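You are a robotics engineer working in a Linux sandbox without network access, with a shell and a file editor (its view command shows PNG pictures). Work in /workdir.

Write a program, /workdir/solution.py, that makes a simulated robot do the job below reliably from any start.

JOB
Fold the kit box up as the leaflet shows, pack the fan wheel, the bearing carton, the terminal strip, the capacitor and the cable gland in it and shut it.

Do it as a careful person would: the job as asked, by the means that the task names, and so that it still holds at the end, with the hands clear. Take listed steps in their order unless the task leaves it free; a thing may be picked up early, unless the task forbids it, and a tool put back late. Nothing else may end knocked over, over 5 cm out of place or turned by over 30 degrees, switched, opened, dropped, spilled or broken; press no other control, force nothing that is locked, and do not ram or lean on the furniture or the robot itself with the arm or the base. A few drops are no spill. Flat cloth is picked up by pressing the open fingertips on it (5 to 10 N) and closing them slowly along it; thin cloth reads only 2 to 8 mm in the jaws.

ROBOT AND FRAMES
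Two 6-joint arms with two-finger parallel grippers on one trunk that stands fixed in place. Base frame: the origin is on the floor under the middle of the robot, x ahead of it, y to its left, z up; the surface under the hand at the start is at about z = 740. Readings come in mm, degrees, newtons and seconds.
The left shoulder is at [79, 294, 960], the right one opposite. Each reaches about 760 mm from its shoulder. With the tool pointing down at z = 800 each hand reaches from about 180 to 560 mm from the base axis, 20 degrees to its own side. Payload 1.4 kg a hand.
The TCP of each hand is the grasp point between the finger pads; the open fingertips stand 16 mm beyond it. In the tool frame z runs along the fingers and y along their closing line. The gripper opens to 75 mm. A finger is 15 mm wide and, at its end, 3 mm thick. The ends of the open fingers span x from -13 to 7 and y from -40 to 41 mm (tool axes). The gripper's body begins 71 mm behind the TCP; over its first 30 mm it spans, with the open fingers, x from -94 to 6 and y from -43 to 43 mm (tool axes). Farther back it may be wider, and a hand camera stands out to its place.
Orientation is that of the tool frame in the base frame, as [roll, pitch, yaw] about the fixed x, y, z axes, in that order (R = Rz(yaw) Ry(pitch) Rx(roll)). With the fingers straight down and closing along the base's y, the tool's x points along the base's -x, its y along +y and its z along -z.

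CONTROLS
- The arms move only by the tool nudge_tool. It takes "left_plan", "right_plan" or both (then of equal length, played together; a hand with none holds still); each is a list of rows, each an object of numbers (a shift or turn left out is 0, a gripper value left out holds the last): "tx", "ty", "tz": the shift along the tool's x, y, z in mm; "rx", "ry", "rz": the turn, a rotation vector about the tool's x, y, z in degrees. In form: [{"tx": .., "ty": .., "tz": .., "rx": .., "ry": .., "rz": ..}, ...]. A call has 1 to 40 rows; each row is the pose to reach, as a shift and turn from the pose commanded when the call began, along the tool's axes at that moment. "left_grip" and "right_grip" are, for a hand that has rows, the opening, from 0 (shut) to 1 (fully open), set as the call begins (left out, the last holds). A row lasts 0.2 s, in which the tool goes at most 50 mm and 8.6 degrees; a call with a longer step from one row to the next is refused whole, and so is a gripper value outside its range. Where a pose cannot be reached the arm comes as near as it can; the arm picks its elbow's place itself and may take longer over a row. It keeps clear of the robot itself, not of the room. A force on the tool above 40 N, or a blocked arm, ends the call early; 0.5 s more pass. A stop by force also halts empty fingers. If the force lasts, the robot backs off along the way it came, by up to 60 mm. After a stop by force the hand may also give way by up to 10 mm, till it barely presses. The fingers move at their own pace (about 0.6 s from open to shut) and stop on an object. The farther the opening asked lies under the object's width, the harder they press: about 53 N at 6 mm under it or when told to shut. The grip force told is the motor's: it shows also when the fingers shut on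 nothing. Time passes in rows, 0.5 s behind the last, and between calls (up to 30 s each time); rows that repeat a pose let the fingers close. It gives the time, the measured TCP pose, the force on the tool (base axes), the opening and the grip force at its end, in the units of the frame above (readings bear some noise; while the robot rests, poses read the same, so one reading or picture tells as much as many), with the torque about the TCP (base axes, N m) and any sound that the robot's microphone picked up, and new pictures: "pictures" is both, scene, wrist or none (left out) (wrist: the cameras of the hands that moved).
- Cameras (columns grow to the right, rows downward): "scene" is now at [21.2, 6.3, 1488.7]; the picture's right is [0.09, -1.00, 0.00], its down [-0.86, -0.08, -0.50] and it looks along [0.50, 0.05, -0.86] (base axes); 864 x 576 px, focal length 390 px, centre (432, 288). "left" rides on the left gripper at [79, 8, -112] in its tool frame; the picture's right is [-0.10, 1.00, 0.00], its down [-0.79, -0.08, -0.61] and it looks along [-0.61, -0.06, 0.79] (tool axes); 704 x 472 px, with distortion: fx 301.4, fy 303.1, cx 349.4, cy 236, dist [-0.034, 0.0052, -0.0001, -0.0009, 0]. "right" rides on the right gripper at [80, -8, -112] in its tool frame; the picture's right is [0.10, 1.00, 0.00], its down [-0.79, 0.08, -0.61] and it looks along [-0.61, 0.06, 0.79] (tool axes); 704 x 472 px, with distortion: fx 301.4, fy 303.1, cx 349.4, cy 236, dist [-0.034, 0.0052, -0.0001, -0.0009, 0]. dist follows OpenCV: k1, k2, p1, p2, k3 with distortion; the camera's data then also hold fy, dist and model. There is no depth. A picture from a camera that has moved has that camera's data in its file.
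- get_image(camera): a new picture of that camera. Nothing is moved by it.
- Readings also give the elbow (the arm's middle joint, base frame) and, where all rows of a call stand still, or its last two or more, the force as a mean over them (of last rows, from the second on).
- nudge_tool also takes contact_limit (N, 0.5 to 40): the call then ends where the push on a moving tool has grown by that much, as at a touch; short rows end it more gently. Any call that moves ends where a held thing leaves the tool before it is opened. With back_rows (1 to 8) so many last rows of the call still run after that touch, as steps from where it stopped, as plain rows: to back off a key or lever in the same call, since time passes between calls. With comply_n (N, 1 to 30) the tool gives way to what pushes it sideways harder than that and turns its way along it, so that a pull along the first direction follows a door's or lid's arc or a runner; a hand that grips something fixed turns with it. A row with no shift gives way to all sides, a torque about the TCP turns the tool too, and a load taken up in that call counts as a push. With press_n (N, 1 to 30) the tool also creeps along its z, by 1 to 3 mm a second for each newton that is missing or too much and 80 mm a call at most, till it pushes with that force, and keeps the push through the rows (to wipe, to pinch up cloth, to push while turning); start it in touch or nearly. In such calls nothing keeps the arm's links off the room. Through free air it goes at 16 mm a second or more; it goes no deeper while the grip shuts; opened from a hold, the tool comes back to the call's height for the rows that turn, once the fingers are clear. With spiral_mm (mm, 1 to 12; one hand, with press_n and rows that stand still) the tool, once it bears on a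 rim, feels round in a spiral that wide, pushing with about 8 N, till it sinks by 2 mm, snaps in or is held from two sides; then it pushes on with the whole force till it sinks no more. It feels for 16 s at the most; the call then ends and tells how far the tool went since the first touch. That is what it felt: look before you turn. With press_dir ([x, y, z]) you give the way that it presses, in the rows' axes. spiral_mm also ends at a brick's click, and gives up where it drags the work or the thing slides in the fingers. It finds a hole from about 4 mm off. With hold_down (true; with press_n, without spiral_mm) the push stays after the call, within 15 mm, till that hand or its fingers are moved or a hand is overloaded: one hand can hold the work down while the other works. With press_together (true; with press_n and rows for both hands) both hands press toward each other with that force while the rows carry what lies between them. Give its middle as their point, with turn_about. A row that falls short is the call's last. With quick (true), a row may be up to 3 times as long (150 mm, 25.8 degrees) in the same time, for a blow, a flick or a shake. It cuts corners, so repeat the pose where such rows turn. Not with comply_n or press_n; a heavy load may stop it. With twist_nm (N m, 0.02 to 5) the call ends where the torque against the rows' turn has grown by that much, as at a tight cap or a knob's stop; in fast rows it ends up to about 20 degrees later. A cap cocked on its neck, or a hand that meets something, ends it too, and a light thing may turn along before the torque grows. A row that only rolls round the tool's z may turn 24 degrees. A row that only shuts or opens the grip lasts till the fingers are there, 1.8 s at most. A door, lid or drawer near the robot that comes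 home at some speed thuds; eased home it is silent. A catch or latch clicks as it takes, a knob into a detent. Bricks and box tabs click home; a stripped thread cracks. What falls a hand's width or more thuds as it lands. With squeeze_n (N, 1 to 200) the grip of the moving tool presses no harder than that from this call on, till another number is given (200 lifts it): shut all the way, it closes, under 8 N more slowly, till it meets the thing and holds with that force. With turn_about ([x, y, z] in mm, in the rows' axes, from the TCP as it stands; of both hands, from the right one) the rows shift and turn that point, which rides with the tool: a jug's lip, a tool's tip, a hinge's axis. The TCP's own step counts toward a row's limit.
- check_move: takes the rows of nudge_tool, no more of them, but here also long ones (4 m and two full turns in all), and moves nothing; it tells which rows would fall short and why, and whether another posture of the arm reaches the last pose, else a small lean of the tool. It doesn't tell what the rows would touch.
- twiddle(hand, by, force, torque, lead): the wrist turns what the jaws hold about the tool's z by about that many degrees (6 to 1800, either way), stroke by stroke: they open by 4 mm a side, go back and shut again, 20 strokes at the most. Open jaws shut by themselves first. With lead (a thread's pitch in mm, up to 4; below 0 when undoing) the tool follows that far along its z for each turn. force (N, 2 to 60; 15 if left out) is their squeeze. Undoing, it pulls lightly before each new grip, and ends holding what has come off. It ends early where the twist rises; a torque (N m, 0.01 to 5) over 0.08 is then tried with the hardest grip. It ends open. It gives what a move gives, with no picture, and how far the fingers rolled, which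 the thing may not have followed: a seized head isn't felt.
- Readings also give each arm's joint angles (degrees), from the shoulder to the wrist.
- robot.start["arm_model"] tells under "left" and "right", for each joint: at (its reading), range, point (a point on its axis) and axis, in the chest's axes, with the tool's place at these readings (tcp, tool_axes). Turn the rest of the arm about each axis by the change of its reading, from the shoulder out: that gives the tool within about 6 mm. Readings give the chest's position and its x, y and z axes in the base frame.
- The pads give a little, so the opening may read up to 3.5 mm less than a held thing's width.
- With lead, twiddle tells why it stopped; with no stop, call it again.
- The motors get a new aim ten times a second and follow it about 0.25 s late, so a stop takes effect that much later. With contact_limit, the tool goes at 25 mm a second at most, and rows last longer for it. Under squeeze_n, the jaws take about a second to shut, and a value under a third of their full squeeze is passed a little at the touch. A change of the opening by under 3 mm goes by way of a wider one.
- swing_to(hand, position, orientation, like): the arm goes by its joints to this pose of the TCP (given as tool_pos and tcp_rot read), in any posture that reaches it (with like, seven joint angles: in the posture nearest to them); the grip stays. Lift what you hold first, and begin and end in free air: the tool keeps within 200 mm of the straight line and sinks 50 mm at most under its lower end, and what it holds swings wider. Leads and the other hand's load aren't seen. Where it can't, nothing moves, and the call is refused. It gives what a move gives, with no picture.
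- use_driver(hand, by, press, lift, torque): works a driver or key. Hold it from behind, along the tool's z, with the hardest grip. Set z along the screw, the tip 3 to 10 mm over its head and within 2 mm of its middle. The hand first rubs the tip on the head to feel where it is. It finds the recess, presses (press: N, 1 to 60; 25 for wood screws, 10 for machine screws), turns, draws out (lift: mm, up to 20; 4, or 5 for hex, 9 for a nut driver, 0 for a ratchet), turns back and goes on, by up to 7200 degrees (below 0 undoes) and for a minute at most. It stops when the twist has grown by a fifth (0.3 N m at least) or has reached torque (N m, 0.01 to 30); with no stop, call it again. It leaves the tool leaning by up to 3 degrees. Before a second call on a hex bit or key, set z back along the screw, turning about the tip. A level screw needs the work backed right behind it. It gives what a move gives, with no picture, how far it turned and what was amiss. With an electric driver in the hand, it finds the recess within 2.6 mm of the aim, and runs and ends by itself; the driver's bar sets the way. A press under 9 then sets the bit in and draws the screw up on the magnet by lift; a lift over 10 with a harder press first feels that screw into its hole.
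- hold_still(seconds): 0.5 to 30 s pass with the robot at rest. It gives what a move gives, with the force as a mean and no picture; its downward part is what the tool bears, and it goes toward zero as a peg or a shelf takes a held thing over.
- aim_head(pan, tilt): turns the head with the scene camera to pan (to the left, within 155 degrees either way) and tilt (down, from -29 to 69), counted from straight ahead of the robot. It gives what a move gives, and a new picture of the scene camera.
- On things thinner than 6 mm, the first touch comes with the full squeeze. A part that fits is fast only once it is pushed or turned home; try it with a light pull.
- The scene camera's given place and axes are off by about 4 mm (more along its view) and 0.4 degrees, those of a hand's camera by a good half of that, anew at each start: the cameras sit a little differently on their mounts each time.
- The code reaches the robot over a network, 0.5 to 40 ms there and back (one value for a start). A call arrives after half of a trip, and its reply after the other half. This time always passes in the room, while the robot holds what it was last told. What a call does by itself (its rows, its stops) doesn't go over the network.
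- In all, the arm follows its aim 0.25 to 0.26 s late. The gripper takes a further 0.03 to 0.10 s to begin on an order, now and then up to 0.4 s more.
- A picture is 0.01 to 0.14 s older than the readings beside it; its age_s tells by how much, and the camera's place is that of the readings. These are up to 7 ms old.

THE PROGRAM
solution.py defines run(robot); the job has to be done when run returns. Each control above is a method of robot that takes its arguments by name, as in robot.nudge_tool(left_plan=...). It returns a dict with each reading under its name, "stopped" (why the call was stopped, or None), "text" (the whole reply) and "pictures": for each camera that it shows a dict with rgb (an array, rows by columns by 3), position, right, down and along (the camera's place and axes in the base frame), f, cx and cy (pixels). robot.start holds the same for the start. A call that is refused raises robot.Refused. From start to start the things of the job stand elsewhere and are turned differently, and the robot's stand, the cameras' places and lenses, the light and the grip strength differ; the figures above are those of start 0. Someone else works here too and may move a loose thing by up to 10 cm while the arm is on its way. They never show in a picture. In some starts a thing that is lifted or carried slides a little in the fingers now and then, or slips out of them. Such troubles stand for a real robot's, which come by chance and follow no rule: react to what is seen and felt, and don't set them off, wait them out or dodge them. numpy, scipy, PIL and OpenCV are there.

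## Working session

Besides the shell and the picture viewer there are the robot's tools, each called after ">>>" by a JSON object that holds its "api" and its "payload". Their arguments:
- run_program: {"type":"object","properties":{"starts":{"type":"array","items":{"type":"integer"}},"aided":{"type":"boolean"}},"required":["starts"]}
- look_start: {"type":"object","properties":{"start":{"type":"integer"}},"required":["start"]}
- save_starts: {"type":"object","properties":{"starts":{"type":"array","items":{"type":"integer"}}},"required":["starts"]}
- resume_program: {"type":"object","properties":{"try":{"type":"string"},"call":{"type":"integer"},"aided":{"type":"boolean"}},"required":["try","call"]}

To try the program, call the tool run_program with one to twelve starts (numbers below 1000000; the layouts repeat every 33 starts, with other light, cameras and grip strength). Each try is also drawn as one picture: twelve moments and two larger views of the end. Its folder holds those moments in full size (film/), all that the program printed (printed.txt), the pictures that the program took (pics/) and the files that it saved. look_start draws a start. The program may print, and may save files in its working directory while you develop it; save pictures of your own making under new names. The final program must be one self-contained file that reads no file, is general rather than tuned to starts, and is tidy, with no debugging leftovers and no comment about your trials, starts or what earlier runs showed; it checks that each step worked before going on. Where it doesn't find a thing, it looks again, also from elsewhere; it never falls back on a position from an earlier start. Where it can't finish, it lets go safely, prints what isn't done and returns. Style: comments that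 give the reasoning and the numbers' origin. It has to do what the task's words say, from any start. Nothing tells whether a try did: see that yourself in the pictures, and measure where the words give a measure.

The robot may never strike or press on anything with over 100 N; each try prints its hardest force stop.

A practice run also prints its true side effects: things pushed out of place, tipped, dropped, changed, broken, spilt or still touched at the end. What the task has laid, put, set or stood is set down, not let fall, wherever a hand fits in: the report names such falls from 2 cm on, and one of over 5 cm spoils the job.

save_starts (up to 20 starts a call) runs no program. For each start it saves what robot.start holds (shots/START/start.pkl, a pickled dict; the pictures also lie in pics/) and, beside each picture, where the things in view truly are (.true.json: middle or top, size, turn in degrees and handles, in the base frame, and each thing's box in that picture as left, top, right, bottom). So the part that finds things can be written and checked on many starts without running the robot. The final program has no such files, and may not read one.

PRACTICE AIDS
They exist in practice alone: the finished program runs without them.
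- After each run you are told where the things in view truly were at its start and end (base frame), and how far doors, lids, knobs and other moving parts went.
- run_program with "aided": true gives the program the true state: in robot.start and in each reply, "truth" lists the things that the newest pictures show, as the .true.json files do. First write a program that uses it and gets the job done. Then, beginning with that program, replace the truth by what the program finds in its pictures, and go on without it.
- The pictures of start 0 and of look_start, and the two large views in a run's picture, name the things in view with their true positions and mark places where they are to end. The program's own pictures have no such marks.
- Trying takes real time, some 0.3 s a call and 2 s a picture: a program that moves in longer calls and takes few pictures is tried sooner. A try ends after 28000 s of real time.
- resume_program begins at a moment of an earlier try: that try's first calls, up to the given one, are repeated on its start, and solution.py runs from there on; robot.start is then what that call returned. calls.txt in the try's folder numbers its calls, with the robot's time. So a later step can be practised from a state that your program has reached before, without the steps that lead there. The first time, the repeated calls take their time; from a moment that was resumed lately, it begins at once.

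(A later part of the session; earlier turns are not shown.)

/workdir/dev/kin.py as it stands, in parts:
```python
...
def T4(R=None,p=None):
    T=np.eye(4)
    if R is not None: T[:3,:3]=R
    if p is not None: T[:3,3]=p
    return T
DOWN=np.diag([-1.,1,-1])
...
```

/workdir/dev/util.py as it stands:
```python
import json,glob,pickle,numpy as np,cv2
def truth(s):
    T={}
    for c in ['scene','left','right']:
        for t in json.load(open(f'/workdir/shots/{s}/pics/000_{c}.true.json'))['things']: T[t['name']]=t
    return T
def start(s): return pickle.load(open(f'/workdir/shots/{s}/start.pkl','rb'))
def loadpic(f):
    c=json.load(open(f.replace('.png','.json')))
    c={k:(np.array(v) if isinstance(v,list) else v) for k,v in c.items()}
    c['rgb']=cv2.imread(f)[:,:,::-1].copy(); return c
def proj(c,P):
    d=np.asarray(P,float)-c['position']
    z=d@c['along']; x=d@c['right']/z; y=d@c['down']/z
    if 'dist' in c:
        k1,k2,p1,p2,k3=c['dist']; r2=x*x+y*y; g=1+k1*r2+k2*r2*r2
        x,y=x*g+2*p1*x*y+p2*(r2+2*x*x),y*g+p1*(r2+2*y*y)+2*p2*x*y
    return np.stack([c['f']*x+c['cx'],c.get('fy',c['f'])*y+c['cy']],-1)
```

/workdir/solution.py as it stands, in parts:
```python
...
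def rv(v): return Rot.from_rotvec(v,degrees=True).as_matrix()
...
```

```bash
cd /workdir && cat > dev/flatfit.py <<'E'
import sys; sys.path.insert(0,'/workdir/dev')
from util import *; from kin import *
from scipy.ndimage import map_coordinates
HALF=[(-162,0),(-162,45),(-165.5,47),(-165.5,77),(-162,79),(-162,107.5),(-118.5,108),(-111.6,111.5),(-111.6,115),(-123.5,115),(-123.5,145),(-104,155),(-63,155),(-63,156.5),(63,156.5),(63,155),(97,155),(115,145),(115,115),(111.7,115),(111.7,107),(117,107),(121,120),(135,133),(157,145),(214,145),(226,107),(234.6,107),(234.6,102),(271,90),(271,0)]
OUT=np.array(HALF+[(u,-v) for u,v in HALF[-2:0:-1]],float)
def samples(poly,step=4,minlen=12):
    P=[];N=[];I=[]
    for i,(a,b) in enumerate(zip(poly,np.roll(poly,-1,0))):
        L=np.linalg.norm(b-a)
        if L<minlen: continue
        t=(b-a)/L
        for s in np.linspace(3,L-3,max(2,int(L/step))): P.append(a+t*s); N.append([-t[1],t[0]]); I.append(i)
    return np.array(P),np.array(N),np.array(I)
SP,SN,SI=samples(OUT)
def camT(c): return T4(Rot.from_matrix(np.c_[c['right'],c['down'],c['along']]).as_matrix(),c['position'])
def pj(c,T,P):
    d=(P-T[:3,3])@T[:3,:3]; z=np.maximum(d[...,2],1e-3); x=d[...,0]/z;y=d[...,1]/z
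    if 'dist' in c:
        k1,k2,p1,p2,k3=c['dist']; r2=np.minimum(x*x+y*y,4); g=1+k1*r2+k2*r2*r2
        x,y=x*g+2*p1*x*y+p2*(r2+2*x*x),y*g+p1*(r2+2*y*y)+2*p2*x*y
    return np.stack([c['f']*x+c['cx']-.5,c.get('fy',c['f'])*y+c['cy']-.5],-1)
def step(T,d): return T4(Rot.from_rotvec(d[3:]).as_matrix()@T[:3,:3],T[:3,3]+d[:3])
def fit(c,T,ranges=(40,40,25,15,8,4,3,3)):
    im=cv2.GaussianBlur(c['rgb'].astype(np.float32),(0,0),.7)
    ch=(im[...,0]-im[...,2]); br=im.max(-1)
    dark=cv2.dilate((br<0.55*np.median(br[ch>25])).astype(np.uint8),np.ones((5,5)))
    dark=cv2.dilate(cv2.morphologyEx((br<0.6*np.median(br[ch>25])).astype(np.uint8),cv2.MORPH_OPEN,np.ones((5,5))),np.ones((7,7)))
    H,W=br.shape
    for rg in ranges:
        facing=((T[:2,3]-SP)*SN).sum(1)>0
        P=np.c_[SP,np.where(facing,0,3.)]; p=pj(c,T,P); t=pj(c,T,P+np.c_[SN[:,1],-SN[:,0],0*SN[:,0]])-p
        n=np.c_[-t[:,1],t[:,0]]; n/=np.linalg.norm(n,axis=1)[:,None]+1e-9
        n*=np.sign(((pj(c,T,P+np.c_[SN,0*SN[:,0]])-p)*n).sum(1))[:,None]
        s=np.arange(-rg-2,rg+2.01,.5); q=p[:,None]+s[None,:,None]*n[:,None]
        cc=[q[...,1],q[...,0]]
        nc=map_coordinates(ch/(br+20),cc,order=1,cval=np.nan); dk=map_coordinates(dark,cc,order=0,cval=1)
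        nc[dk>0]=np.nan
        g=np.nan_to_num(nc[:,:-6]-nc[:,6:]); ss=s[3:-3]
        k=g.argmax(1); gm=g.max(1); ok=(gm>.12)&(k>0)&(k<len(ss)-1)
        k=np.clip(k,1,len(ss)-2); i=np.arange(len(k)); a,b,d=g[i,k-1],g[i,k],g[i,k+1]
        off=ss[k]+.25*(a-d)/np.minimum(a-2*b+d,-1e-6)
        tgt=p+off[:,None]*n
        for it in range(5):
            p=pj(c,T,P); r=((tgt-p)*n).sum(1)
            Jm=np.stack([((pj(c,step(T,e*1e-4),P)-p)*n).sum(1)/1e-4 for e in np.eye(6)],1)
            w=ok/(1+(r/max(rg/6,.6))**2)
            A=Jm.T@(Jm*w[:,None])+np.diag([1e-2]*3+[300]*3)
            T=step(T,np.linalg.solve(A,Jm.T@(w*r)))
    return T,ok,r,np.sqrt(np.diag(np.linalg.inv(A))),P
def boxpose(T):
    b=T['kit box']; c=np.array(b['centre'][:2],float); 
    L={'left side':(0,134.2),'right side':(0,-134.2),'inner wall':(-140.4,0),'wall top':(-115.1,0),'left front ear':(-91.8,134),'right front ear':(-91.8,-134),'left back ear':(88.6,134),'right back ear':(88.6,-134),'back wall':(89.2,0),'front wall':(-89.2,0),'lid':(173.5,0),'left lid wing':(176,123.5),'right lid wing':(176,-123.5)}
    A=[0j];B=[complex(*c)]
    for k,v in L.items():
        if 'kit box '+k in T: A.append(complex(*v)); B.append(complex(*T['kit box '+k]['centre'][:2]))
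    A=np.array(A);B=np.array(B); r=((B-B.mean())*np.conj(A-A.mean())).sum(); r/=abs(r); o=B.mean()-r*A.mean()
    return T4(rv([0,0,np.degrees(np.angle(r))]),[o.real,o.imag,740])
if __name__=='__main__':
  for run,s in (('006_start3',3),('006_start24',24)):
    st,log=pickle.load(open(f'runs/{run}/log.pkl','rb')); B=boxpose(truth(s)); Bi=np.linalg.inv(B)
    out=[];ims=[]
    for h,cmd,r in log:
        c=r['pictures'][h]; C=camT(c); T,ok,res,sd,P=fit(c,Bi@C); Ct=B@T
        if h=='scene': print('scene',(Ct[:3,3]-C[:3,3]).round(1),Rot.from_matrix(Ct[:3,:3]@C[:3,:3].T).as_rotvec(True).round(2),np.median(abs(res[ok])).round(2)); continue
        M=T4(Rot.from_euler('xyz',r[h+'_tcp_rot'],degrees=True).as_matrix(),r[h+'_tool_pos'])
        Mt=Ct@np.linalg.inv(C)@M
        print(h[0],np.round(np.array(r[h+'_joint angles'])[J]).astype(int),'sag',(M[:3,3]-cmd[0]).round().astype(int),'err',(Mt[:3,3]-M[:3,3]).round(1),Rot.from_matrix(Mt[:3,:3]@M[:3,:3].T).as_rotvec(True).round(1),ok.sum(),np.median(abs(res[ok])).round(2),sd[:3].max().round(1)) if s==3 else 0
        out.append((h,np.array(r[h+'_joint angles'])[J],M,Mt,ok,res,sd,np.linalg.inv(M)@C))
        im=c['rgb'][:,:,::-1].copy()
        for p,o in zip(pj(c,T,P),ok):
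            if abs(p).max()<2000: cv2.circle(im,tuple(np.round(p).astype(int)),1,(0,255,0) if o else (0,0,255),-1)
        ims.append(im)
    pickle.dump((st['arm_model'],out),open(f'dev/cal{s}.pkl','wb'))
    if s==3: cv2.imwrite('pics/a.png',np.vstack([np.hstack(ims[0:2]),np.hstack(ims[20:22])]))
E
python3 dev/flatfit.py
```

```text
scene [ 3.2 -0.7  3.3] [-0.05  0.02  0.21] 0.17
r [ 16  30 109  21  72 -20] sag [1 1 1] err [-2.7 -1.8 -1.4] [ 0.7 -0.1 -0.3] 265 0.38 0.4
r [ 34  28 109  28 103  -4] sag [-2  0 -2] err [-1.1 -2.7 -2.7] [ 0.8  0.1 -0.2] 195 0.31 0.9
r [ 52  44  74  67 102 -65] sag [0 0 1] err [ 1.1 -0.6 -2.4] [-0.4 -0.2 -0.5] 142 0.3 1.2
r [ 34  47  76  47 110 -84] sag [2 0 3] err [ 0.2 -4.7 -1.6] [ 0.3 -0.  -0.7] 251 0.35 0.6
r [ 41  46  70  54  80 -67] sag [-1  0 -2] err [ 1.7 -2.  -2.5] [-0.6  0.3 -0.1] 152 0.2 1.3
r [ 50  48  78  71 103 -47] sag [0 1 0] err [-0.6 -3.3 -6.9] [ 0.8 -0.6 -0.9] 143 0.26 1.5
r [ 40  54  51  71  93 -45] sag [0 0 2] err [-0.1 -2.8 -3.4] [ 0.2  0.1 -0.6] 197 0.23 0.6
r [ 35   9 128  21  88 -57] sag [-1  0 -1] err [-1.2 -3.4 -1.3] [ 0.2  0.1 -0.3] 284 0.28 0.5
r [38 47 65 64 70 -7] sag [ 1 -1  1] err [ 1.6 -3.4 -1.8] [-0.2  0.2 -0.4] 132 0.19 2.4
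r [38 58 50 72 76 19] sag [1 1 2] err [ 0.4 -3.2 -2.8] [ 0.2 -0.  -0.9] 197 0.34 1.0
r [ 30  13 121  18  80 -15] sag [-1  0 -1] err [-1.8 -2.5 -1.6] [ 0.3  0.3 -0.2] 268 0.25 0.6
r [ 31  31 101  43  80  -9] sag [ 0 -2  0] err [-0.7 -3.7 -1.8] [ 0.4 -0.1 -0.8] 206 0.43 0.7
r [28 43 73 60 99 -4] sag [0 1 2] err [-2.5 -1.7 -2.6] [ 0.8 -0.1 -0.8] 209 0.29 0.6
r [ 52  47  78  54 106  -9] sag [0 1 1] err [-0.3 -2.5 -3.4] [ 0.1  0.2 -0.9] 178 0.19 0.6
r [ 22  48  63  63  79 -85] sag [ 1 -3  0] err [ 0.5 -4.7 -1.4] [ 0.1  0.  -0.7] 271 0.25 0.4
r [30 47 81 38 99 30] sag [-1 -1 -3] err [-4.  -3.  -1.9] [ 0.6 -0.  -0.6] 154 0.26 0.8
r [19 39 91 42 79 19] sag [ 0 -1 -2] err [-3.7 -2.4 -0.9] [ 0.6 -0.2 -0.8] 191 0.22 0.7
r [ 31  44  83  26  85 -50] sag [-1  0  2] err [-1.2 -3.  -1.9] [ 0.2  0.3 -0.2] 164 0.15 0.8
l [ 51  45  87  56 108 -64] sag [-1 -1  0] err [-0.5  1.3 -2.9] [-0.2  1.1 -3. ] 87 0.19 1.6
l [ 29  31  99  37  86 -82] sag [ 0  1 -2] err [-0.2  0.1  0.3] [ 0.2 -0.3 -3.7] 205 0.2 0.5
l [ 20  27 100  52  83 -13] sag [ 0  0 -2] err [-0.6 -0.8 -4.9] [-1.7 -0.4 -3.7] 162 0.23 1.6
l [29 63 56 74 83  8] sag [0 1 0] err [ 1.1 -0.3  0.2] [-1.5 -0.1 -3.1] 226 0.45 0.4
l [ 38  57  64  53 121  14] sag [-1  0 -3] err [-1.3  0.5 -0.6] [ 1.3  2.  -3.1] 141 0.13 1.3
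l [ 30  35 103  32  93 -17] sag [-1  0 -2] err [-1.3  0.  -1.5] [-0.3 -0.2 -3.6] 191 0.51 0.5
l [ 42  44  75  62  81 -23] sag [ 0 -1  1] err [ 1.  -0.9 -1. ] [-0.5 -0.2 -3.4] 137 0.26 2.1
l [17 73 21 88 78  2] sag [-1  1 -2] err [-0.2  0.7  1.5] [-1.  -0.7 -3.3] 141 0.16 0.9
l [ 35  30 104  52 103 -30] sag [ 0  0 -2] err [-0.2 -0.2  0.3] [-0.5  1.2 -3.2] 169 0.29 1.0
l [ 58  31 100  42 108 -57] sag [-1  0  0] err [-1.   1.7 -4.5] [ 0.6  0.5 -3.8] 146 0.26 2.1
l [ 39  35 100  41 107  40] sag [0 0 1] err [-0.8  1.6 -0.2] [ 0.4  1.2 -3.4] 195 0.23 0.5
l [ 53  38  95  44  97 -61] sag [1 0 2] err [ 3.4 -2.2  2.3] [ 2.4  1.  -4.4] 97 0.29 3.4
l [ 43  36  99  37 103  25] sag [ 0  0 -1] err [-0.7  1.  -0.2] [ 0.7  0.9 -3.6] 244 0.42 0.5
l [40 53 56 76 96 55] sag [ 0 -1  1] err [-1.5 -0.6  0.4] [-0.3  0.8 -3.6] 182 0.26 0.9
l [ 26  27 116  14  96  34] sag [ 1  0 -2] err [-4.5 -0.4  0.3] [ 1.2 -0.1 -3.7] 195 0.24 0.7
l [ 41  40  84  59 112  59] sag [0 0 1] err [-1.8  0.3 -0.4] [ 0.3  1.5 -3.4] 149 0.13 0.8
l [ 42  44  82  61 109  52] sag [1 1 1] err [ 0.4  1.2 -0.6] [-0.2  1.4 -3.2] 227 0.32 0.7
l [16 55 66 47 73 25] sag [2 2 3] err [-2.4  2.   1.3] [-0.2 -1.3 -3.2] 156 0.14 0.6
scene [0.9 0.6 1.6] [-0.21  0.    0.07] 0.21
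```

View /workdir/pics/a.png

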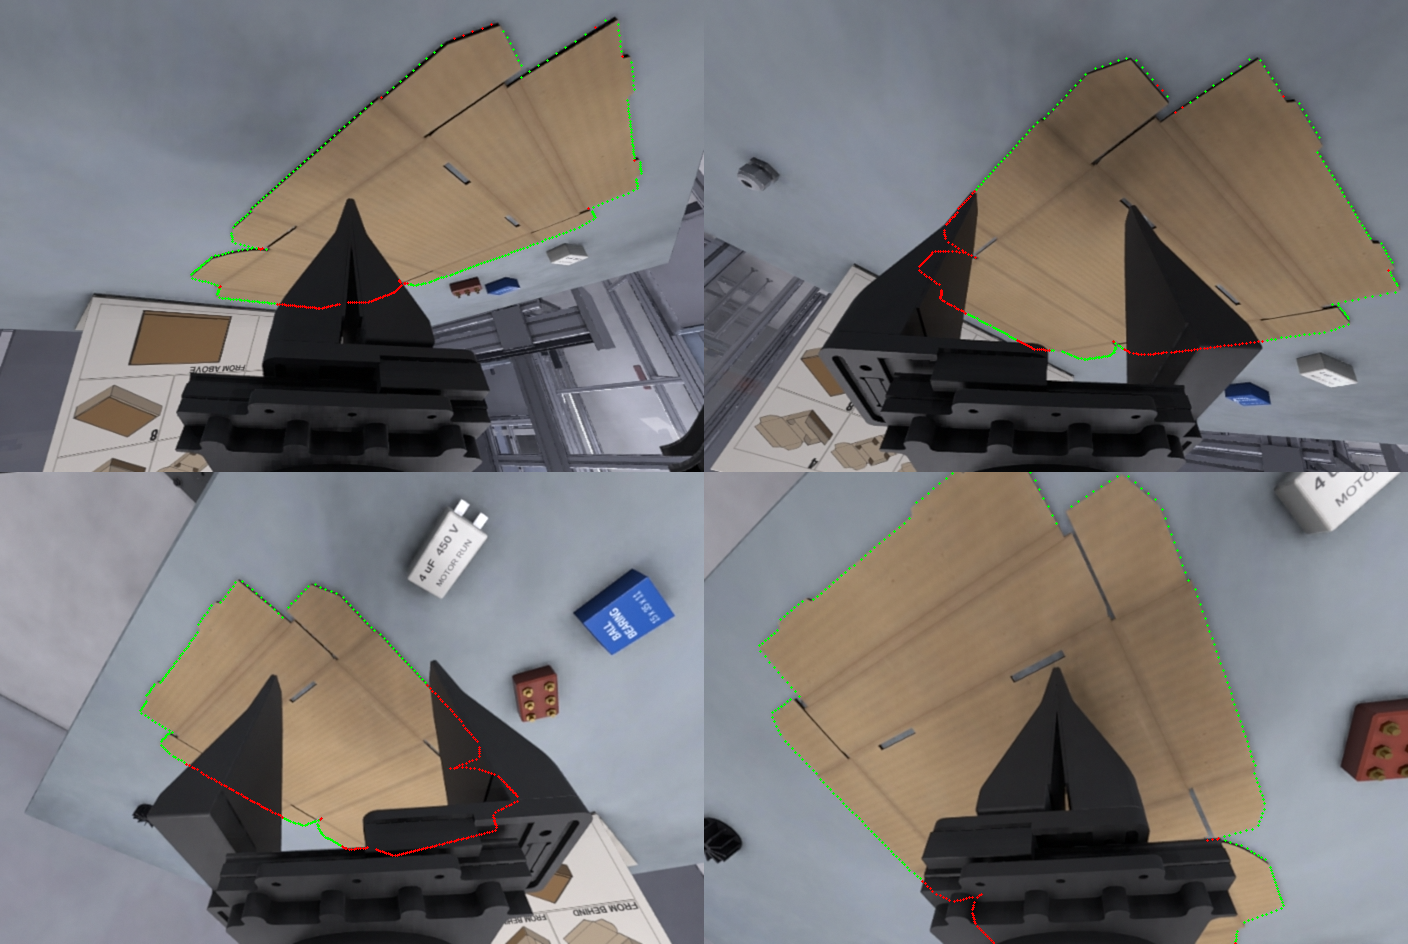

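```bash
cd /workdir && cat > solution.py <<'E'
import numpy as np, pickle
from scipy.spatial.transform import Rotation as Rot
def rpy(R): return Rot.from_matrix(R).as_euler('xyz',degrees=True).tolist()
def rv(v): return Rot.from_rotvec(v,degrees=True).as_matrix()
D=np.diag([-1.,1,-1])
def run(robot):
    log=[]
    robot.swing_to(hand='right',position=[300,-480,980],orientation=[180,0,180])
    robot.aim_head(pan=0,tilt=55)
    R0=rv([-90,0,0])@rv([0,0,-90])@D   # z along -y
    robot.nudge_tool(left_plan=[{}],left_grip=0)
    for roll in (0,90,-90,45):
      for g in (0,1):
        try:
            robot.swing_to(hand='left',position=[280,-60,1130],orientation=rpy(R0@rv([0,0,roll-35])))
            r=robot.nudge_tool(left_plan=[{}]*3,left_grip=g,pictures='scene'); log.append(r)
        except robot.Refused as e: print(roll,e)
    robot.swing_to(hand='left',position=[400,0,900],orientation=rpy(R0))
    robot.swing_to(hand='right',position=[360,-20,1000],orientation=rpy(rv([50,0,0])@rv([0,0,-90])@D@rv([0,0,180])) if 0 else rpy(rv([0,0,90])@D))
    for roll in (0,90,-90,45):
        try:
            robot.swing_to(hand='left',position=[360,-50,920],orientation=rpy(R0@rv([0,0,roll])))
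            r=robot.nudge_tool(left_plan=[{}]*3,right_plan=[{}]*3,left_grip=0,pictures='wrist'); log.append(r)
        except robot.Refused as e: print(roll,e)
    pickle.dump((robot.start,log),open('log.pkl','wb'))
E
```

```text
(no output)
```

>>> {"api": "run_program", "payload": {"starts": [3]}}

```text
start 3: the program crashed; ended at 20 s after 19 calls; force stops 0; side effects: none; picture: runs/007_start3/film.png
truly, at the start (base frame, mm): kit box middle [462.0, 6.0, 741.0], turned -89.0 degrees; fan wheel middle [411.0, -340.0, 749.0], turned -49.0 degrees; kit box inside top [463.0, 6.0, 743.0], turned -89.0 degrees; bearing carton middle [491.0, 304.0, 748.0], turned -169.0 degrees; terminal strip middle [527.0, 231.0, 751.0], turned -17.0 degrees; capacitor middle [379.0, 235.0, 749.0], turned 110.0 degrees; cable gland middle [660.0, -314.0, 751.0], turned -69.0 degrees; kit box right front ear middle [372.0, -129.0, 741.0], turned to -0.0 degrees (shut 90.0, open 0.0); kit box inner wall middle [321.0, 4.0, 741.0], turned to -0.0 degrees (shut 90.0, open 0.0); kit box wall top middle [347.0, 4.0, 741.0], turned to -0.0 degrees (shut 90.0, open 0.0); kit box front wall middle [372.0, 5.0, 741.0], turned to -0.0 degrees (shut 90.0, open 0.0); kit box right side middle [464.0, -128.0, 741.0], turned to 0.0 degrees (shut 90.0, open 0.0); kit box right back ear middle [553.0, -126.0, 741.0], turned to 0.0 degrees (shut 90.0, open 0.0); kit box left front ear middle [368.0, 139.0, 741.0], turned to -0.0 degrees (shut 90.0, open 0.0); kit box back wall middle [551.0, 8.0, 741.0], turned to -0.0 degrees (shut 90.0, open 0.0); kit box left side middle [459.0, 140.0, 741.0], turned to 0.0 degrees (shut 90.0, open 0.0)
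truly, at the end (base frame, mm): kit box middle [462.0, 6.0, 741.0], turned -89.0 degrees; fan wheel middle [411.0, -340.0, 749.0], turned -49.0 degrees; kit box inside top [463.0, 6.0, 743.0], turned -89.0 degrees; bearing carton middle [491.0, 304.0, 748.0], turned -169.0 degrees; capacitor middle [379.0, 235.0, 749.0], turned 110.0 degrees; cable gland middle [660.0, -314.0, 751.0], turned -69.0 degrees; kit box front wall middle [372.0, 5.0, 741.0], turned to -0.0 degrees (shut 90.0, open 0.0); kit box wall top middle [347.0, 4.0, 741.0], turned to -0.0 degrees (shut 90.0, open 0.0); kit box inner wall middle [321.0, 4.0, 741.0], turned to -0.0 degrees (shut 90.0, open 0.0); kit box right front ear middle [372.0, -129.0, 741.0], turned to -0.0 degrees (shut 90.0, open 0.0); kit box right side middle [464.0, -128.0, 741.0], turned to 0.0 degrees (shut 90.0, open 0.0); kit box left front ear middle [368.0, 139.0, 741.0], turned to -0.0 degrees (shut 90.0, open 0.0); kit box back wall middle [551.0, 8.0, 741.0], turned to -0.0 degrees (shut 90.0, open 0.0); kit box left side middle [459.0, 140.0, 741.0], turned to 0.0 degrees (shut 90.0, open 0.0); kit box right back ear middle [553.0, -126.0, 741.0], turned to 0.0 degrees (shut 90.0, open 0.0); kit box left back ear middle [548.0, 142.0, 741.0], turned to 0.0 degrees (shut 90.0, open 0.0)
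truly, parts that move: kit box right front ear turns from 90 (shut) to 0 (open) degrees: -0 at the start, -0 to -0 on the way, -0 at the end; kit box inner wall turns from 90 (shut) to 0 (open) degrees: -0 at the start, -0 to -0 on the way, -0 at the end; kit box wall top turns from 90 (shut) to 0 (open) degrees: -0 at the start, -0 to -0 on the way, -0 at the end; kit box front wall turns from 90 (shut) to 0 (open) degrees: -0 at the start, -0 to -0 on the way, -0 at the end; kit box right side turns from 90 (shut) to 0 (open) degrees: 0 at the start, 0 to 0 on the way, 0 at the end; kit box right back ear turns from 90 (shut) to 0 (open) degrees: 0 at the start, 0 to 0 on the way, 0 at the end; kit box left front ear turns from 90 (shut) to 0 (open) degrees: -0 at the start, -0 to -0 on the way, -0 at the end; kit box back wall turns from 90 (shut) to 0 (open) degrees: -0 at the start, -0 to -0 on the way, -0 at the end
-90 it found no way there; nothing moved
-90 it found no way there; nothing moved
Traceback (most recent call last):
  File "solution.py", line 19, in run
    robot.swing_to(hand='right',position=[360,-20,1000],orientation=rpy(rv([50,0,0])@rv([0,0,-90])@D@rv([0,0,180])) if 0 else rpy(rv([0,0,90])@D))
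    ~~~~~~~~~~~~~~^^^^^^^^^^^^^^^^^^^^^^^^^^^^^^^^^^^^^^^^^^^^^^^^^^^^^^^^^^^^^^^^^^^^^^^^^^^^^^^^^^^^^^^^^^^^^^^^^^^^^^^^^^^^^^^^^^^^^^^^^^^^^^^^
Refused: it found no way there; nothing moved
```

```bash
cd /workdir && ls runs/007_start3/pics/*.png; python3 -c "
import cv2,glob,numpy as np
fs=sorted(glob.glob('runs/007_start3/pics/*scene.png'))[2:]
ims=[cv2.resize(cv2.imread(f)[120:420,230:560],None,fx=1.6,fy=1.6) for f in fs]
ims=[(255*(i/255)**.6).astype('uint8') for i in ims]
cv2.imwrite('pics/a.png',np.vstack([np.hstack(ims[0::2]),np.hstack(ims[1::2])]))
"
```

```text
runs/007_start3/pics/000_left.png
runs/007_start3/pics/000_right.png
runs/007_start3/pics/000_scene.png
runs/007_start3/pics/002_scene.png
runs/007_start3/pics/005_scene.png
runs/007_start3/pics/007_scene.png
runs/007_start3/pics/009_scene.png
runs/007_start3/pics/011_scene.png
runs/007_start3/pics/015_scene.png
runs/007_start3/pics/017_scene.png
```

View /workdir/pics/a.png

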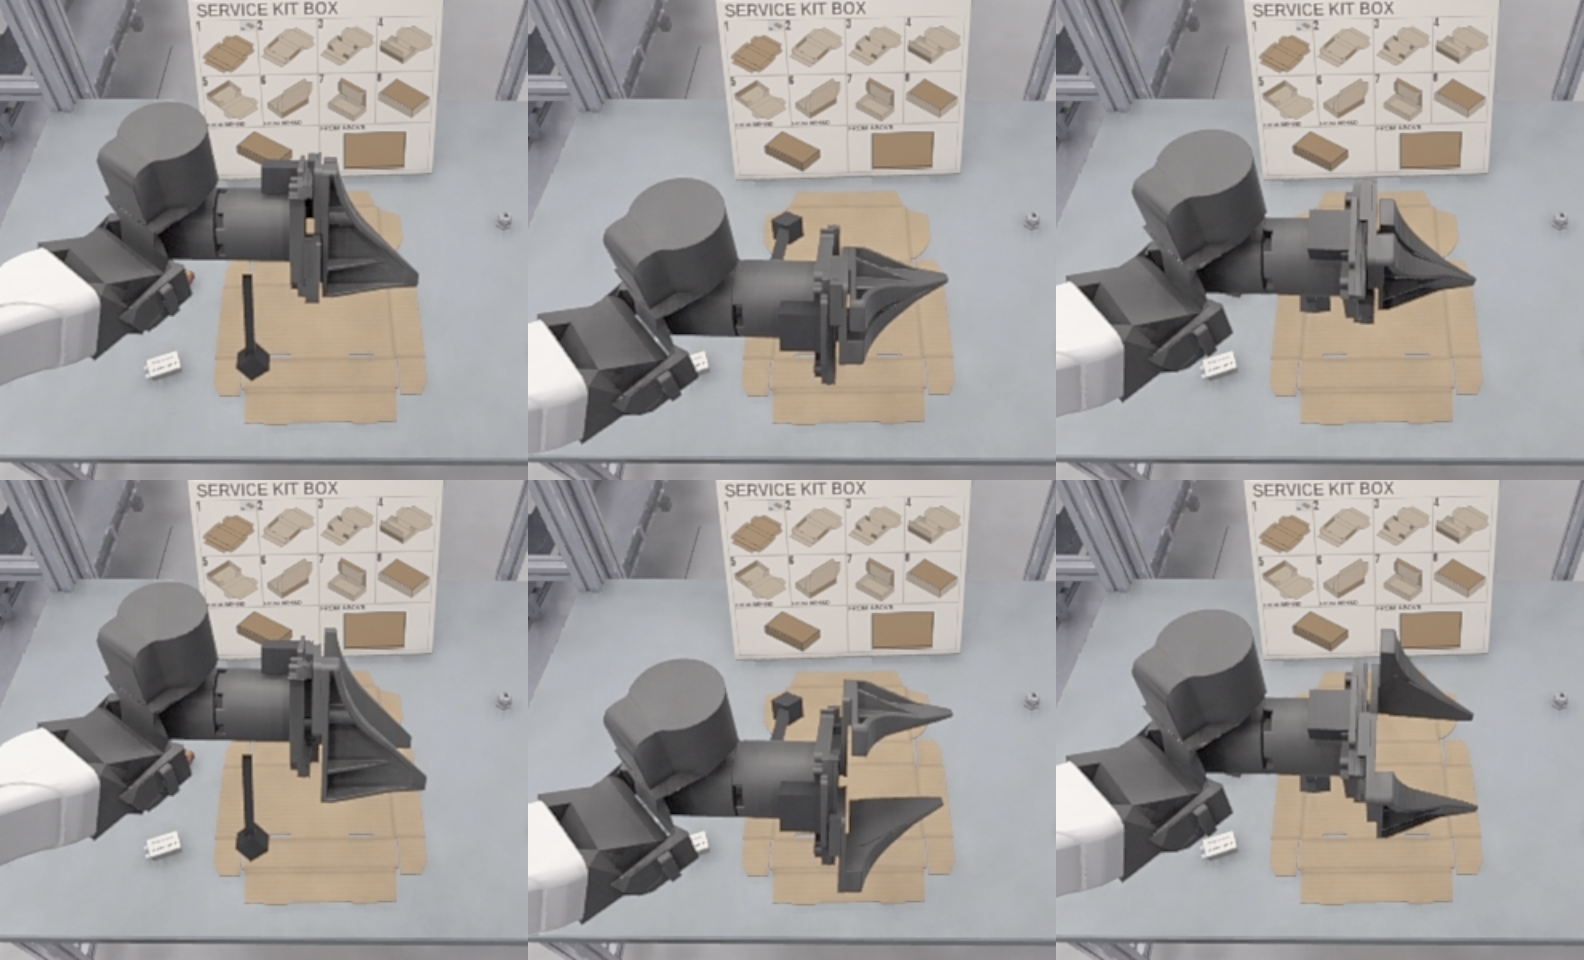

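```bash
cd /workdir && cat > dev/fing.py <<'E'
import sys; sys.path.insert(0,'/workdir/dev')
from util import *; from kin import *
R0=rv([-90,0,0])@rv([0,0,-90])@DOWN
S=3.2;outs=[]
for f,roll,ax,off in (('005',0,0,0),('009',90,1,-20)):
    c=loadpic(f'runs/007_start3/pics/{f}_scene.png'); R=R0@rv([0,0,roll-35]); 
    z,a=np.meshgrid(np.arange(-200,35,1/S),np.arange(-110,110,1/S))
    P=np.stack([a,a*0+off,z],-1) if ax==0 else np.stack([a*0+off,a,z],-1)
    p=proj(c,P@R.T+[280,-60,1130]).astype(np.float32)-.5
    im=cv2.remap(c['rgb'][:,:,::-1].copy(),p[...,0],p[...,1],cv2.INTER_CUBIC); im=(255*(im/255)**.6).astype('uint8')
    for k in range(-200,35,20):
        x=int((k+200)*S); im[:,x]=im[:,x]//2+np.array([0,0,127],'uint8'); cv2.putText(im,str(k),(x+2,14),0,.45,(0,0,255),1)
    for k in range(-100,110,20):
        y=int((k+110)*S); im[y]=im[y]//2+np.array([0,0,127],'uint8'); cv2.putText(im,str(k),(0,y-2),0,.45,(0,0,255),1)
    outs.append(im)
cv2.imwrite('pics/a.png',np.hstack(outs))
E
python3 dev/fing.py
```

```text
(no output)
```

View /workdir/pics/a.png

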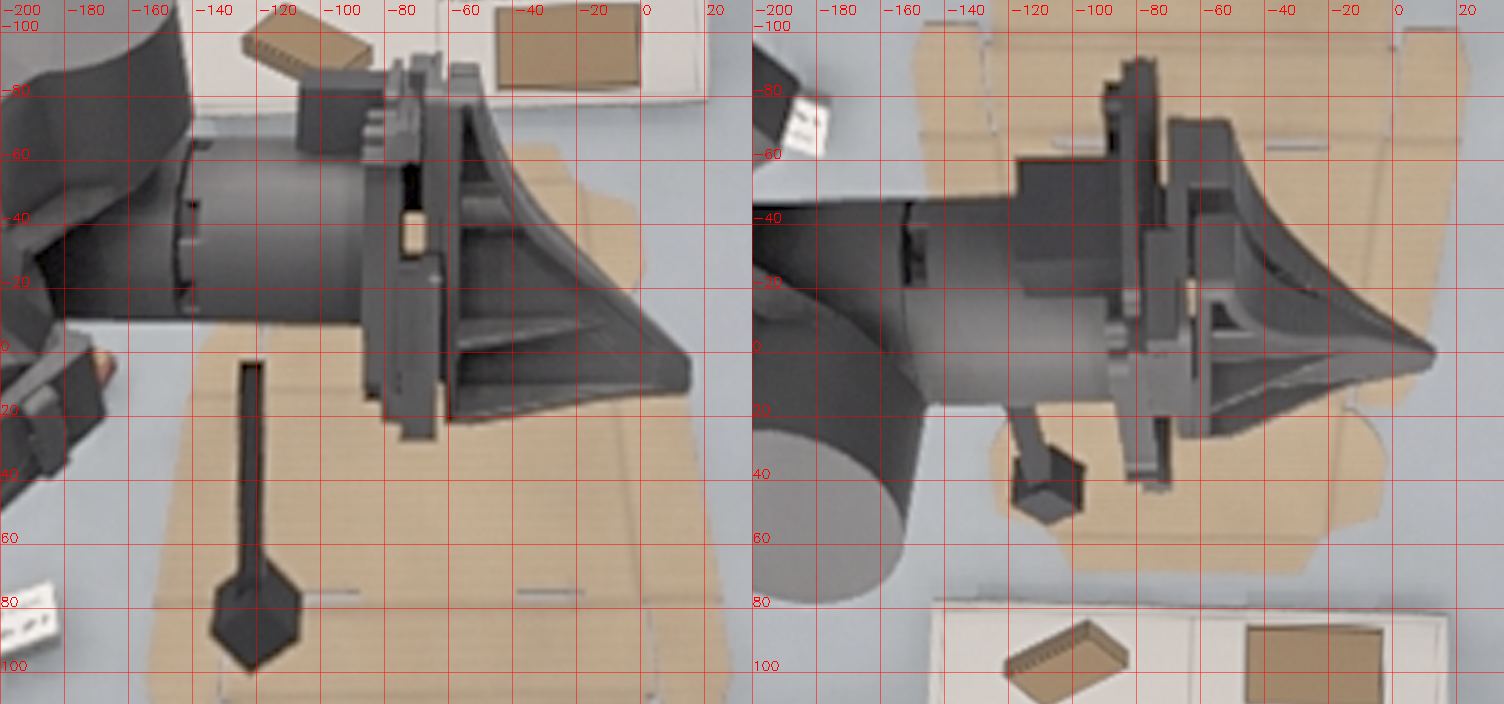

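```bash
cd /workdir && cat > dev/rig.py <<'E'
import numpy as np, pickle, sys, os, warnings
warnings.filterwarnings('ignore')
sys.path.insert(0,'/workdir/dev')
from kin import *
from flatfit import boxpose, camT
np.set_printoptions(precision=1,suppress=True,linewidth=200)
H=('left','right')
def rpy(R): return Rot.from_matrix(R).as_euler('xyz',degrees=True).tolist()
def rvec(R): return Rot.from_matrix(R).as_rotvec(degrees=True)
def unit(v): v=np.array(v,float); return v/np.linalg.norm(v)
def frame(z,x):
    z=unit(z); x=unit(np.array(x,float)-z*(z@np.array(x,float))); return np.c_[x,np.cross(z,x),z]
def tip(p,R,off=(0,0,16)): return T4(R,np.array(p,float)-R@np.array(off,float))
def interp(A,B,t): return T4(A[:3,:3]@rv(rvec(A[:3,:3].T@B[:3,:3])*t),A[:3,3]+t*(B[:3,3]-A[:3,3]))
class Rig:
    def __init__(s,robot,state=None):
        s.robot=robot; s.r=robot.start; s.n=0
        s.cmd={h:s.meas(h) for h in H}; s.B=np.eye(4); s.T={}
        if state: s.__dict__.update(pickle.load(open(state,'rb')))
        s.note(s.r)
    def save(s,name=''):
        pickle.dump({k:v for k,v in s.__dict__.items() if k not in('robot','r')},open(f'st{s.n}.pkl','wb')); print('== saved',name,'call',s.n)
    def note(s,r):
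        for t in r.get('truth') or []: s.T[t['name']]=t
    def call(s,name,**k):
        s.n+=1; s.r=getattr(s.robot,name)(**k); s.note(s.r)
        if s.r['stopped']: print('STOP',s.n,s.r['stopped'])
        for l in s.r['text'].split('\n'):
            if l.split(':')[0] not in s.r or 'sound' in l: print('  TXT',s.n,l[:200])
        return s.r
    def meas(s,h): return T4(Rot.from_euler('xyz',s.r[h+'_tcp_rot'],degrees=True).as_matrix(),s.r[h+'_tool_pos'])
    def swing(s,h,T,box=True):
        T=s.B@T if box else T
        s.call('swing_to',hand=h,position=T[:3,3].tolist(),orientation=rpy(T[:3,:3])); s.cmd[h]=T
    def park(s):
        for h,y in (('left',480),('right',-480)): s.swing(h,T4(DOWN,[300,y,980]),False)
    def move(s,left=None,right=None,speed=100,pics='none',**kw):
        paths={h:[s.cmd[h]]+[s.B@T for T in (p if isinstance(p,list) else [p])] for h,p in (('left',left),('right',right)) if p is not None}
        n=max(len(p) for p in paths.values()); rows={h:[] for h in paths}
        for h,p in paths.items(): p+=[p[-1]]*(n-len(p))
        for i in range(n-1):
            k=max(1,*[int(np.ceil(max(np.linalg.norm(p[i+1][:3,3]-p[i][:3,3])/(speed*.2),np.linalg.norm(rvec(p[i][:3,:3].T@p[i+1][:3,:3]))/8))) for p in paths.values()])
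            for h,p in paths.items(): rows[h]+=[interp(p[i],p[i+1],(j+1)/k) for j in range(k)]
        N=len(next(iter(rows.values())))
        for a in range(0,N,40):
            k=dict(kw)
            for h in rows:
                k[h+'_plan']=[]
                for T in rows[h][a:a+40]:
                    d=np.linalg.inv(s.cmd[h])@T; k[h+'_plan'].append(dict(zip(('tx','ty','tz','rx','ry','rz'),map(float,np.r_[d[:3,3],rvec(d[:3,:3])]))))
                s.cmd[h]=T
            s.call('nudge_tool',pictures=pics if a+40>=N else 'none',**k)
    def cur(s,h): return np.linalg.inv(s.B)@s.cmd[h]
    def show(s,tag,hs=H,off=(0,0,16)):
        Bi=np.linalg.inv(s.B); o=np.r_[off,1]
        print(s.n,tag,*['| %s cmd %s got %s F %s'%(h[0],(Bi@s.cmd[h]@o)[:3],(Bi@s.meas(h)@o)[:3],s.B[:3,:3].T@s.r[h+'_ft_force']) for h in hs],s.angles() if s.r.get('pictures') else '')
    def angles(s):
        o=[]
        for t in s.r.get('truth') or []:
            if t['name']=='kit box': o.append('box(%d,%d,%d)y%d t%d'%(*t['centre'],t['yaw']+90,t['tilt']))
            if 'now' in t and abs(t['now'])>.5: o.append(''.join(w[0] for w in t['name'].split()[2:])+'=%d'%t['now'])
        return ' '.join(sorted(set(o)))
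E
cat > solution.py <<'E'
import sys; sys.path.insert(0,'/workdir/dev')
from rig import *
def run(robot):
    g=Rig(robot); g.park(); g.call('aim_head',pan=0,tilt=58); g.B=boxpose(g.T)
    RL=frame([0,-.35,-1],[0,1,0])
    g.swing('left',tip([0,50,80],RL))
    for z in (15,8,3,0,-5,-10,-15): g.move(left=tip([0,50,z],RL)); g.show('hold',['left'])
    RR=frame([0,.84,-1],[-1,0,0])
    g.swing('right',tip([0,-175,60],RR)); g.move(right=g.cur('right'),right_grip=0)
    for z in (10,5,2,0,-2,-4): g.move(right=tip([0,-175,z],RR)); g.show('down',['right'])
    g.save()
    for v,z in ((-165,-3),(-160,-2),(-155,-1),(-150,0),(-145,0),(-140,2),(-140,6),(-138,10),(-135,15),(-130,20),(-120,25),(-110,30),(-100,30),(-90,25)):
        g.move(right=tip([0,v,z],RR),pics='both'); g.show('scoop',['right'])
    g.move(right=tip([0,-150,50],RR),pics='both'); g.show('free')
    g.call('hold_still',seconds=10); g.call('get_image',camera='scene'); g.show('later')
E
```

```text
(no output)
```

>>> {"api": "run_program", "payload": {"starts": [3], "aided": true}}

```text
start 3: the program crashed; ended at 40 s after 36 calls; force stops 0; side effects: kit box is still touched; picture: runs/008_start3/film.png
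truly, at the start (base frame, mm): kit box middle [462.0, 6.0, 741.0], turned -89.0 degrees; fan wheel middle [411.0, -340.0, 749.0], turned -49.0 degrees; kit box inside top [463.0, 6.0, 743.0], turned -89.0 degrees; bearing carton middle [491.0, 304.0, 748.0], turned -169.0 degrees; terminal strip middle [527.0, 231.0, 751.0], turned -17.0 degrees; capacitor middle [379.0, 235.0, 749.0], turned 110.0 degrees; cable gland middle [660.0, -314.0, 751.0], turned -69.0 degrees; kit box right front ear middle [372.0, -129.0, 741.0], turned to -0.0 degrees (shut 90.0, open 0.0); kit box inner wall middle [321.0, 4.0, 741.0], turned to -0.0 degrees (shut 90.0, open 0.0); kit box wall top middle [347.0, 4.0, 741.0], turned to -0.0 degrees (shut 90.0, open 0.0); kit box front wall middle [372.0, 5.0, 741.0], turned to -0.0 degrees (shut 90.0, open 0.0); kit box right side middle [464.0, -128.0, 741.0], turned to 0.0 degrees (shut 90.0, open 0.0); kit box right back ear middle [553.0, -126.0, 741.0], turned to 0.0 degrees (shut 90.0, open 0.0); kit box left front ear middle [368.0, 139.0, 741.0], turned to -0.0 degrees (shut 90.0, open 0.0); kit box back wall middle [551.0, 8.0, 741.0], turned to -0.0 degrees (shut 90.0, open 0.0); kit box left side middle [459.0, 140.0, 741.0], turned to 0.0 degrees (shut 90.0, open 0.0)
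truly, at the end (base frame, mm): kit box middle [462.0, 6.0, 741.0], turned -89.0 degrees; fan wheel middle [411.0, -340.0, 749.0], turned -49.0 degrees; kit box inside top [463.0, 6.0, 743.0], turned -89.0 degrees; bearing carton middle [491.0, 304.0, 748.0], turned -169.0 degrees; terminal strip middle [527.0, 231.0, 751.0], turned -17.0 degrees; capacitor middle [379.0, 235.0, 749.0], turned 110.0 degrees; cable gland middle [660.0, -314.0, 751.0], turned -69.0 degrees; kit box right side middle [464.0, -128.0, 741.0], turned to 0.0 degrees (shut 90.0, open 0.0); kit box left side middle [459.0, 141.0, 741.0], turned to 0.0 degrees (shut 90.0, open 0.0); kit box back wall middle [551.0, 8.0, 741.0], turned to 0.0 degrees (shut 90.0, open 0.0); kit box right front ear middle [372.0, -129.0, 742.0], turned to 0.0 degrees (shut 90.0, open 0.0); kit box front wall middle [373.0, 5.0, 741.0], turned to 0.0 degrees (shut 90.0, open 0.0); kit box right back ear middle [553.0, -126.0, 742.0], turned to 0.0 degrees (shut 90.0, open 0.0); kit box left back ear middle [548.0, 142.0, 741.0], turned to 0.0 degrees (shut 90.0, open 0.0); kit box left front ear middle [368.0, 139.0, 742.0], turned to 0.0 degrees (shut 90.0, open 0.0); kit box wall top middle [347.0, 4.0, 742.0], turned to -0.0 degrees (shut 90.0, open 0.0)
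truly, parts that move: kit box right front ear turns from 90 (shut) to 0 (open) degrees: -0 at the start, -0 to -0 on the way, 0 at the end; kit box inner wall turns from 90 (shut) to 0 (open) degrees: -0 at the start, -0 to -0 on the way, 0 at the end; kit box wall top turns from 90 (shut) to 0 (open) degrees: -0 at the start, -0 to -0 on the way, -0 at the end; kit box front wall turns from 90 (shut) to 0 (open) degrees: -0 at the start, -0 to -0 on the way, 0 at the end; kit box right side turns from 90 (shut) to 0 (open) degrees: 0 at the start, 0 to 0 on the way, 0 at the end; kit box right back ear turns from 90 (shut) to 0 (open) degrees: 0 at the start, 0 to 0 on the way, 0 at the end; kit box left front ear turns from 90 (shut) to 0 (open) degrees: -0 at the start, -0 to -0 on the way, 0 at the end; kit box back wall turns from 90 (shut) to 0 (open) degrees: -0 at the start, -0 to -0 on the way, 0 at the end
.   -2.] got [   0.  -161.7   -0.2] F [ 1.9 -5.   5.2] box(462,6,741)y1 t0
22 scoop | r cmd [  -0. -155.   -1.] got [  -0.1 -155.1   -0.3] F [-1.  -0.2  1.8] box(462,6,741)y1 t0
23 scoop | r cmd [   0. -150.    0.] got [   0.  -154.3   -0.1] F [ 0.5 -1.7  1. ] box(462,6,741)y1 t0
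24 scoop | r cmd [  -0. -145.    0.] got [   0.3 -153.8    0.4] F [ 1.7 -3.5  0.3] box(462,6,741)y1 t0
25 scoop | r cmd [   0. -140.    2.] got [   0.2 -153.5    0.4] F [ 0.6 -5.9  3.1] box(462,6,741)y1 t0
26 scoop | r cmd [   0. -140.    6.] got [   0.2 -153.5    0.5] F [ 0.4 -4.1  0.2] box(462,6,741)y1 t0
27 scoop | r cmd [   0. -138.   10.] got [   0.9 -151.7    3.1] F [ 0.8 -2.2  0.5] box(462,6,741)y1 t0
28 scoop | r cmd [   0. -135.   15.] got [  -1.6 -138.     8.8] F [ 0.5  0.3 -1.4] box(462,6,741)y1 t0
29 scoop | r cmd [   0. -130.   20.] got [   0.  -133.7   15.8] F [0.1 0.2 0.4] box(462,6,741)y1 t0
30 scoop | r cmd [   0. -120.   25.] got [  -1.4 -123.5   19.6] F [ 2.7 -0.6  0.5] box(462,6,741)y1 t0
31 scoop | r cmd [  -0. -110.   30.] got [  -1.9 -114.8   24. ] F [ 1.8  0.6 -1.4] box(462,6,741)y1 t0
32 scoop | r cmd [  -0. -100.   30.] got [  -2.7 -102.5   25. ] F [1.4 0.3 0.8] box(462,6,741)y1 t0
33 scoop | r cmd [  0. -90.  25.] got [ -0.6 -92.1  25.2] F [-1.2  0.5 -0.5] box(462,6,741)y1 t0
34 free | l cmd [  0.  50. -15.] got [ 0.8 47.9  5.3] F [-1.7  1.8  7.2] | r cmd [   0. -150.   50.] got [  -3.  -150.1   44.3] F [0.7 0.1 0.2] box(462,6,741)y1 t0
Traceback (most recent call last):
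  File "solution.py", line 15, in run
    g.call('hold_still',seconds=10); g.call('get_image',camera='scene'); g.show('later')
                                                                         ~~~~~~^^^^^^^^^
  File "/workdir/dev/rig.py", line 56, in show
    print(s.n,tag,*['| %s cmd %s got %s F %s'%(h[0],(Bi@s.cmd[h]@o)[:3],(Bi@s.meas(h)@o)[:3],s.B[:3,:3].T@s.r[h+'_ft_force']) for h in hs],s.angles() if s.r.get('pictures') else '')
                                                                            ~~~~~~^^^
  File "/workdir/dev/rig.py", line 31, in meas
    def meas(s,h): return T4(Rot.from_euler('xyz',s.r[h+'_tcp_rot'],degrees=True).as_matrix(),s.r[h+'_tool_pos'])
                                                  ~~~^^^^^^^^^^^^^^
KeyError: 'left_tcp_rot'
```

```bash
cd /workdir && head -16 runs/008_start3/printed.txt; cat > dev/v.py <<'E'
#!/usr/bin/env python3
"""v.py RUN spec...   spec = NNNc (c in s,l,r) or a-b:c ; montage to pics/a.png"""
import sys,glob,cv2,numpy as np,os
run=sorted(glob.glob(f'/workdir/runs/{sys.argv[1]}*'))[-1]
N={'s':'scene','l':'left','r':'right'}; fs=[]; W=int(os.environ.get('W',470)); C=int(os.environ.get('C',3))
for a in sys.argv[2:]:
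    if '-' in a:
        lo,hi=map(int,a[:-1].split('-')); fs+=[f for i in range(lo,hi+1) for f in glob.glob(f'{run}/pics/{i:03d}_{N[a[-1]]}.png')]
    else: fs+=glob.glob(f'{run}/pics/{int(a[:-1]):03d}_{N[a[-1]]}.png')
ims=[]
for f in fs:
    im=cv2.imread(f)
    if 'scene' in f:
        x0,y0,w=map(int,os.environ.get('CROP','260,130,345').split(',')); im=im[y0:y0+w*2//3,x0:x0+w]
    else: im=im[::-1,::-1]
    im=cv2.resize(im,(W,W*2//3),interpolation=cv2.INTER_CUBIC if im.shape[1]<W else cv2.INTER_AREA); im=(255*(im/255)**.8).astype('uint8')
    cv2.putText(im,os.path.basename(f)[:5],(4,18),0,.6,(0,0,255),2); ims.append(im)
while len(ims)%C and len(ims)>C: ims.append(ims[0]*0)
cv2.imwrite('/workdir/pics/a.png',np.vstack([np.hstack(ims[i:i+C]) for i in range(0,len(ims),C)]))
E
chmod +x dev/v.py; dev/v.py 008 22r 25r 27r 28r 29r 27s
```

```text
5 hold | l cmd [ 0. 50. 15.] got [ 0.  49.4 18.6] F [ 0.3 -0.8  0. ] 
6 hold | l cmd [ 0. 50.  8.] got [ 0.3 48.8 11.5] F [-0.2  0.6  1.7] 
7 hold | l cmd [ 0. 50.  3.] got [ 1.  47.7  6.8] F [ 1.8 -0.8 -0.8] 
8 hold | l cmd [ 0. 50. -0.] got [ 1.1 48.5  6.3] F [ 0.2 -0.   1.3] 
9 hold | l cmd [ 0. 50. -5.] got [ 1.1 48.5  5.9] F [-0.1 -0.2  3.2] 
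10 hold | l cmd [  0.  50. -10.] got [ 0.6 47.7  5.4] F [-0.9  0.6  4.6] 
11 hold | l cmd [  0.  50. -15.] got [ 0.8 48.   5.1] F [-0.5  0.7  7.9] 
14 down | r cmd [   0. -175.   10.] got [  -2.1 -173.7   12.1] F [-1.5 -0.2 -0.5] 
15 down | r cmd [   0. -175.    5.] got [   0.1 -174.2    8.1] F [-1.8 -0.5  0.2] 
16 down | r cmd [   0. -175.    2.] got [   0.4 -174.     5.3] F [ 0.6 -0.3  0.4] 
17 down | r cmd [   0. -175.    0.] got [  -0.3 -173.9    2.9] F [-1.9 -0.4  0.7] 
18 down | r cmd [   0. -175.   -2.] got [   0.5 -174.1    0.8] F [ 0.2 -0.   0.5] 
19 down | r cmd [   0. -175.   -4.] got [   0.4 -174.2   -0.5] F [-0.5 -0.2  1.1] 
== saved  call 19
20 scoop | r cmd [   0. -165.   -3.] got [   0.9 -170.    -0.2] F [-0.2 -3.1  2.1] box(462,6,741)y1 t0
21 scoop | r cmd [  -0. -160.   -2.] got [   0.  -161.7   -0.2] F [ 1.9 -5.   5.2] box(462,6,741)y1 t0
```

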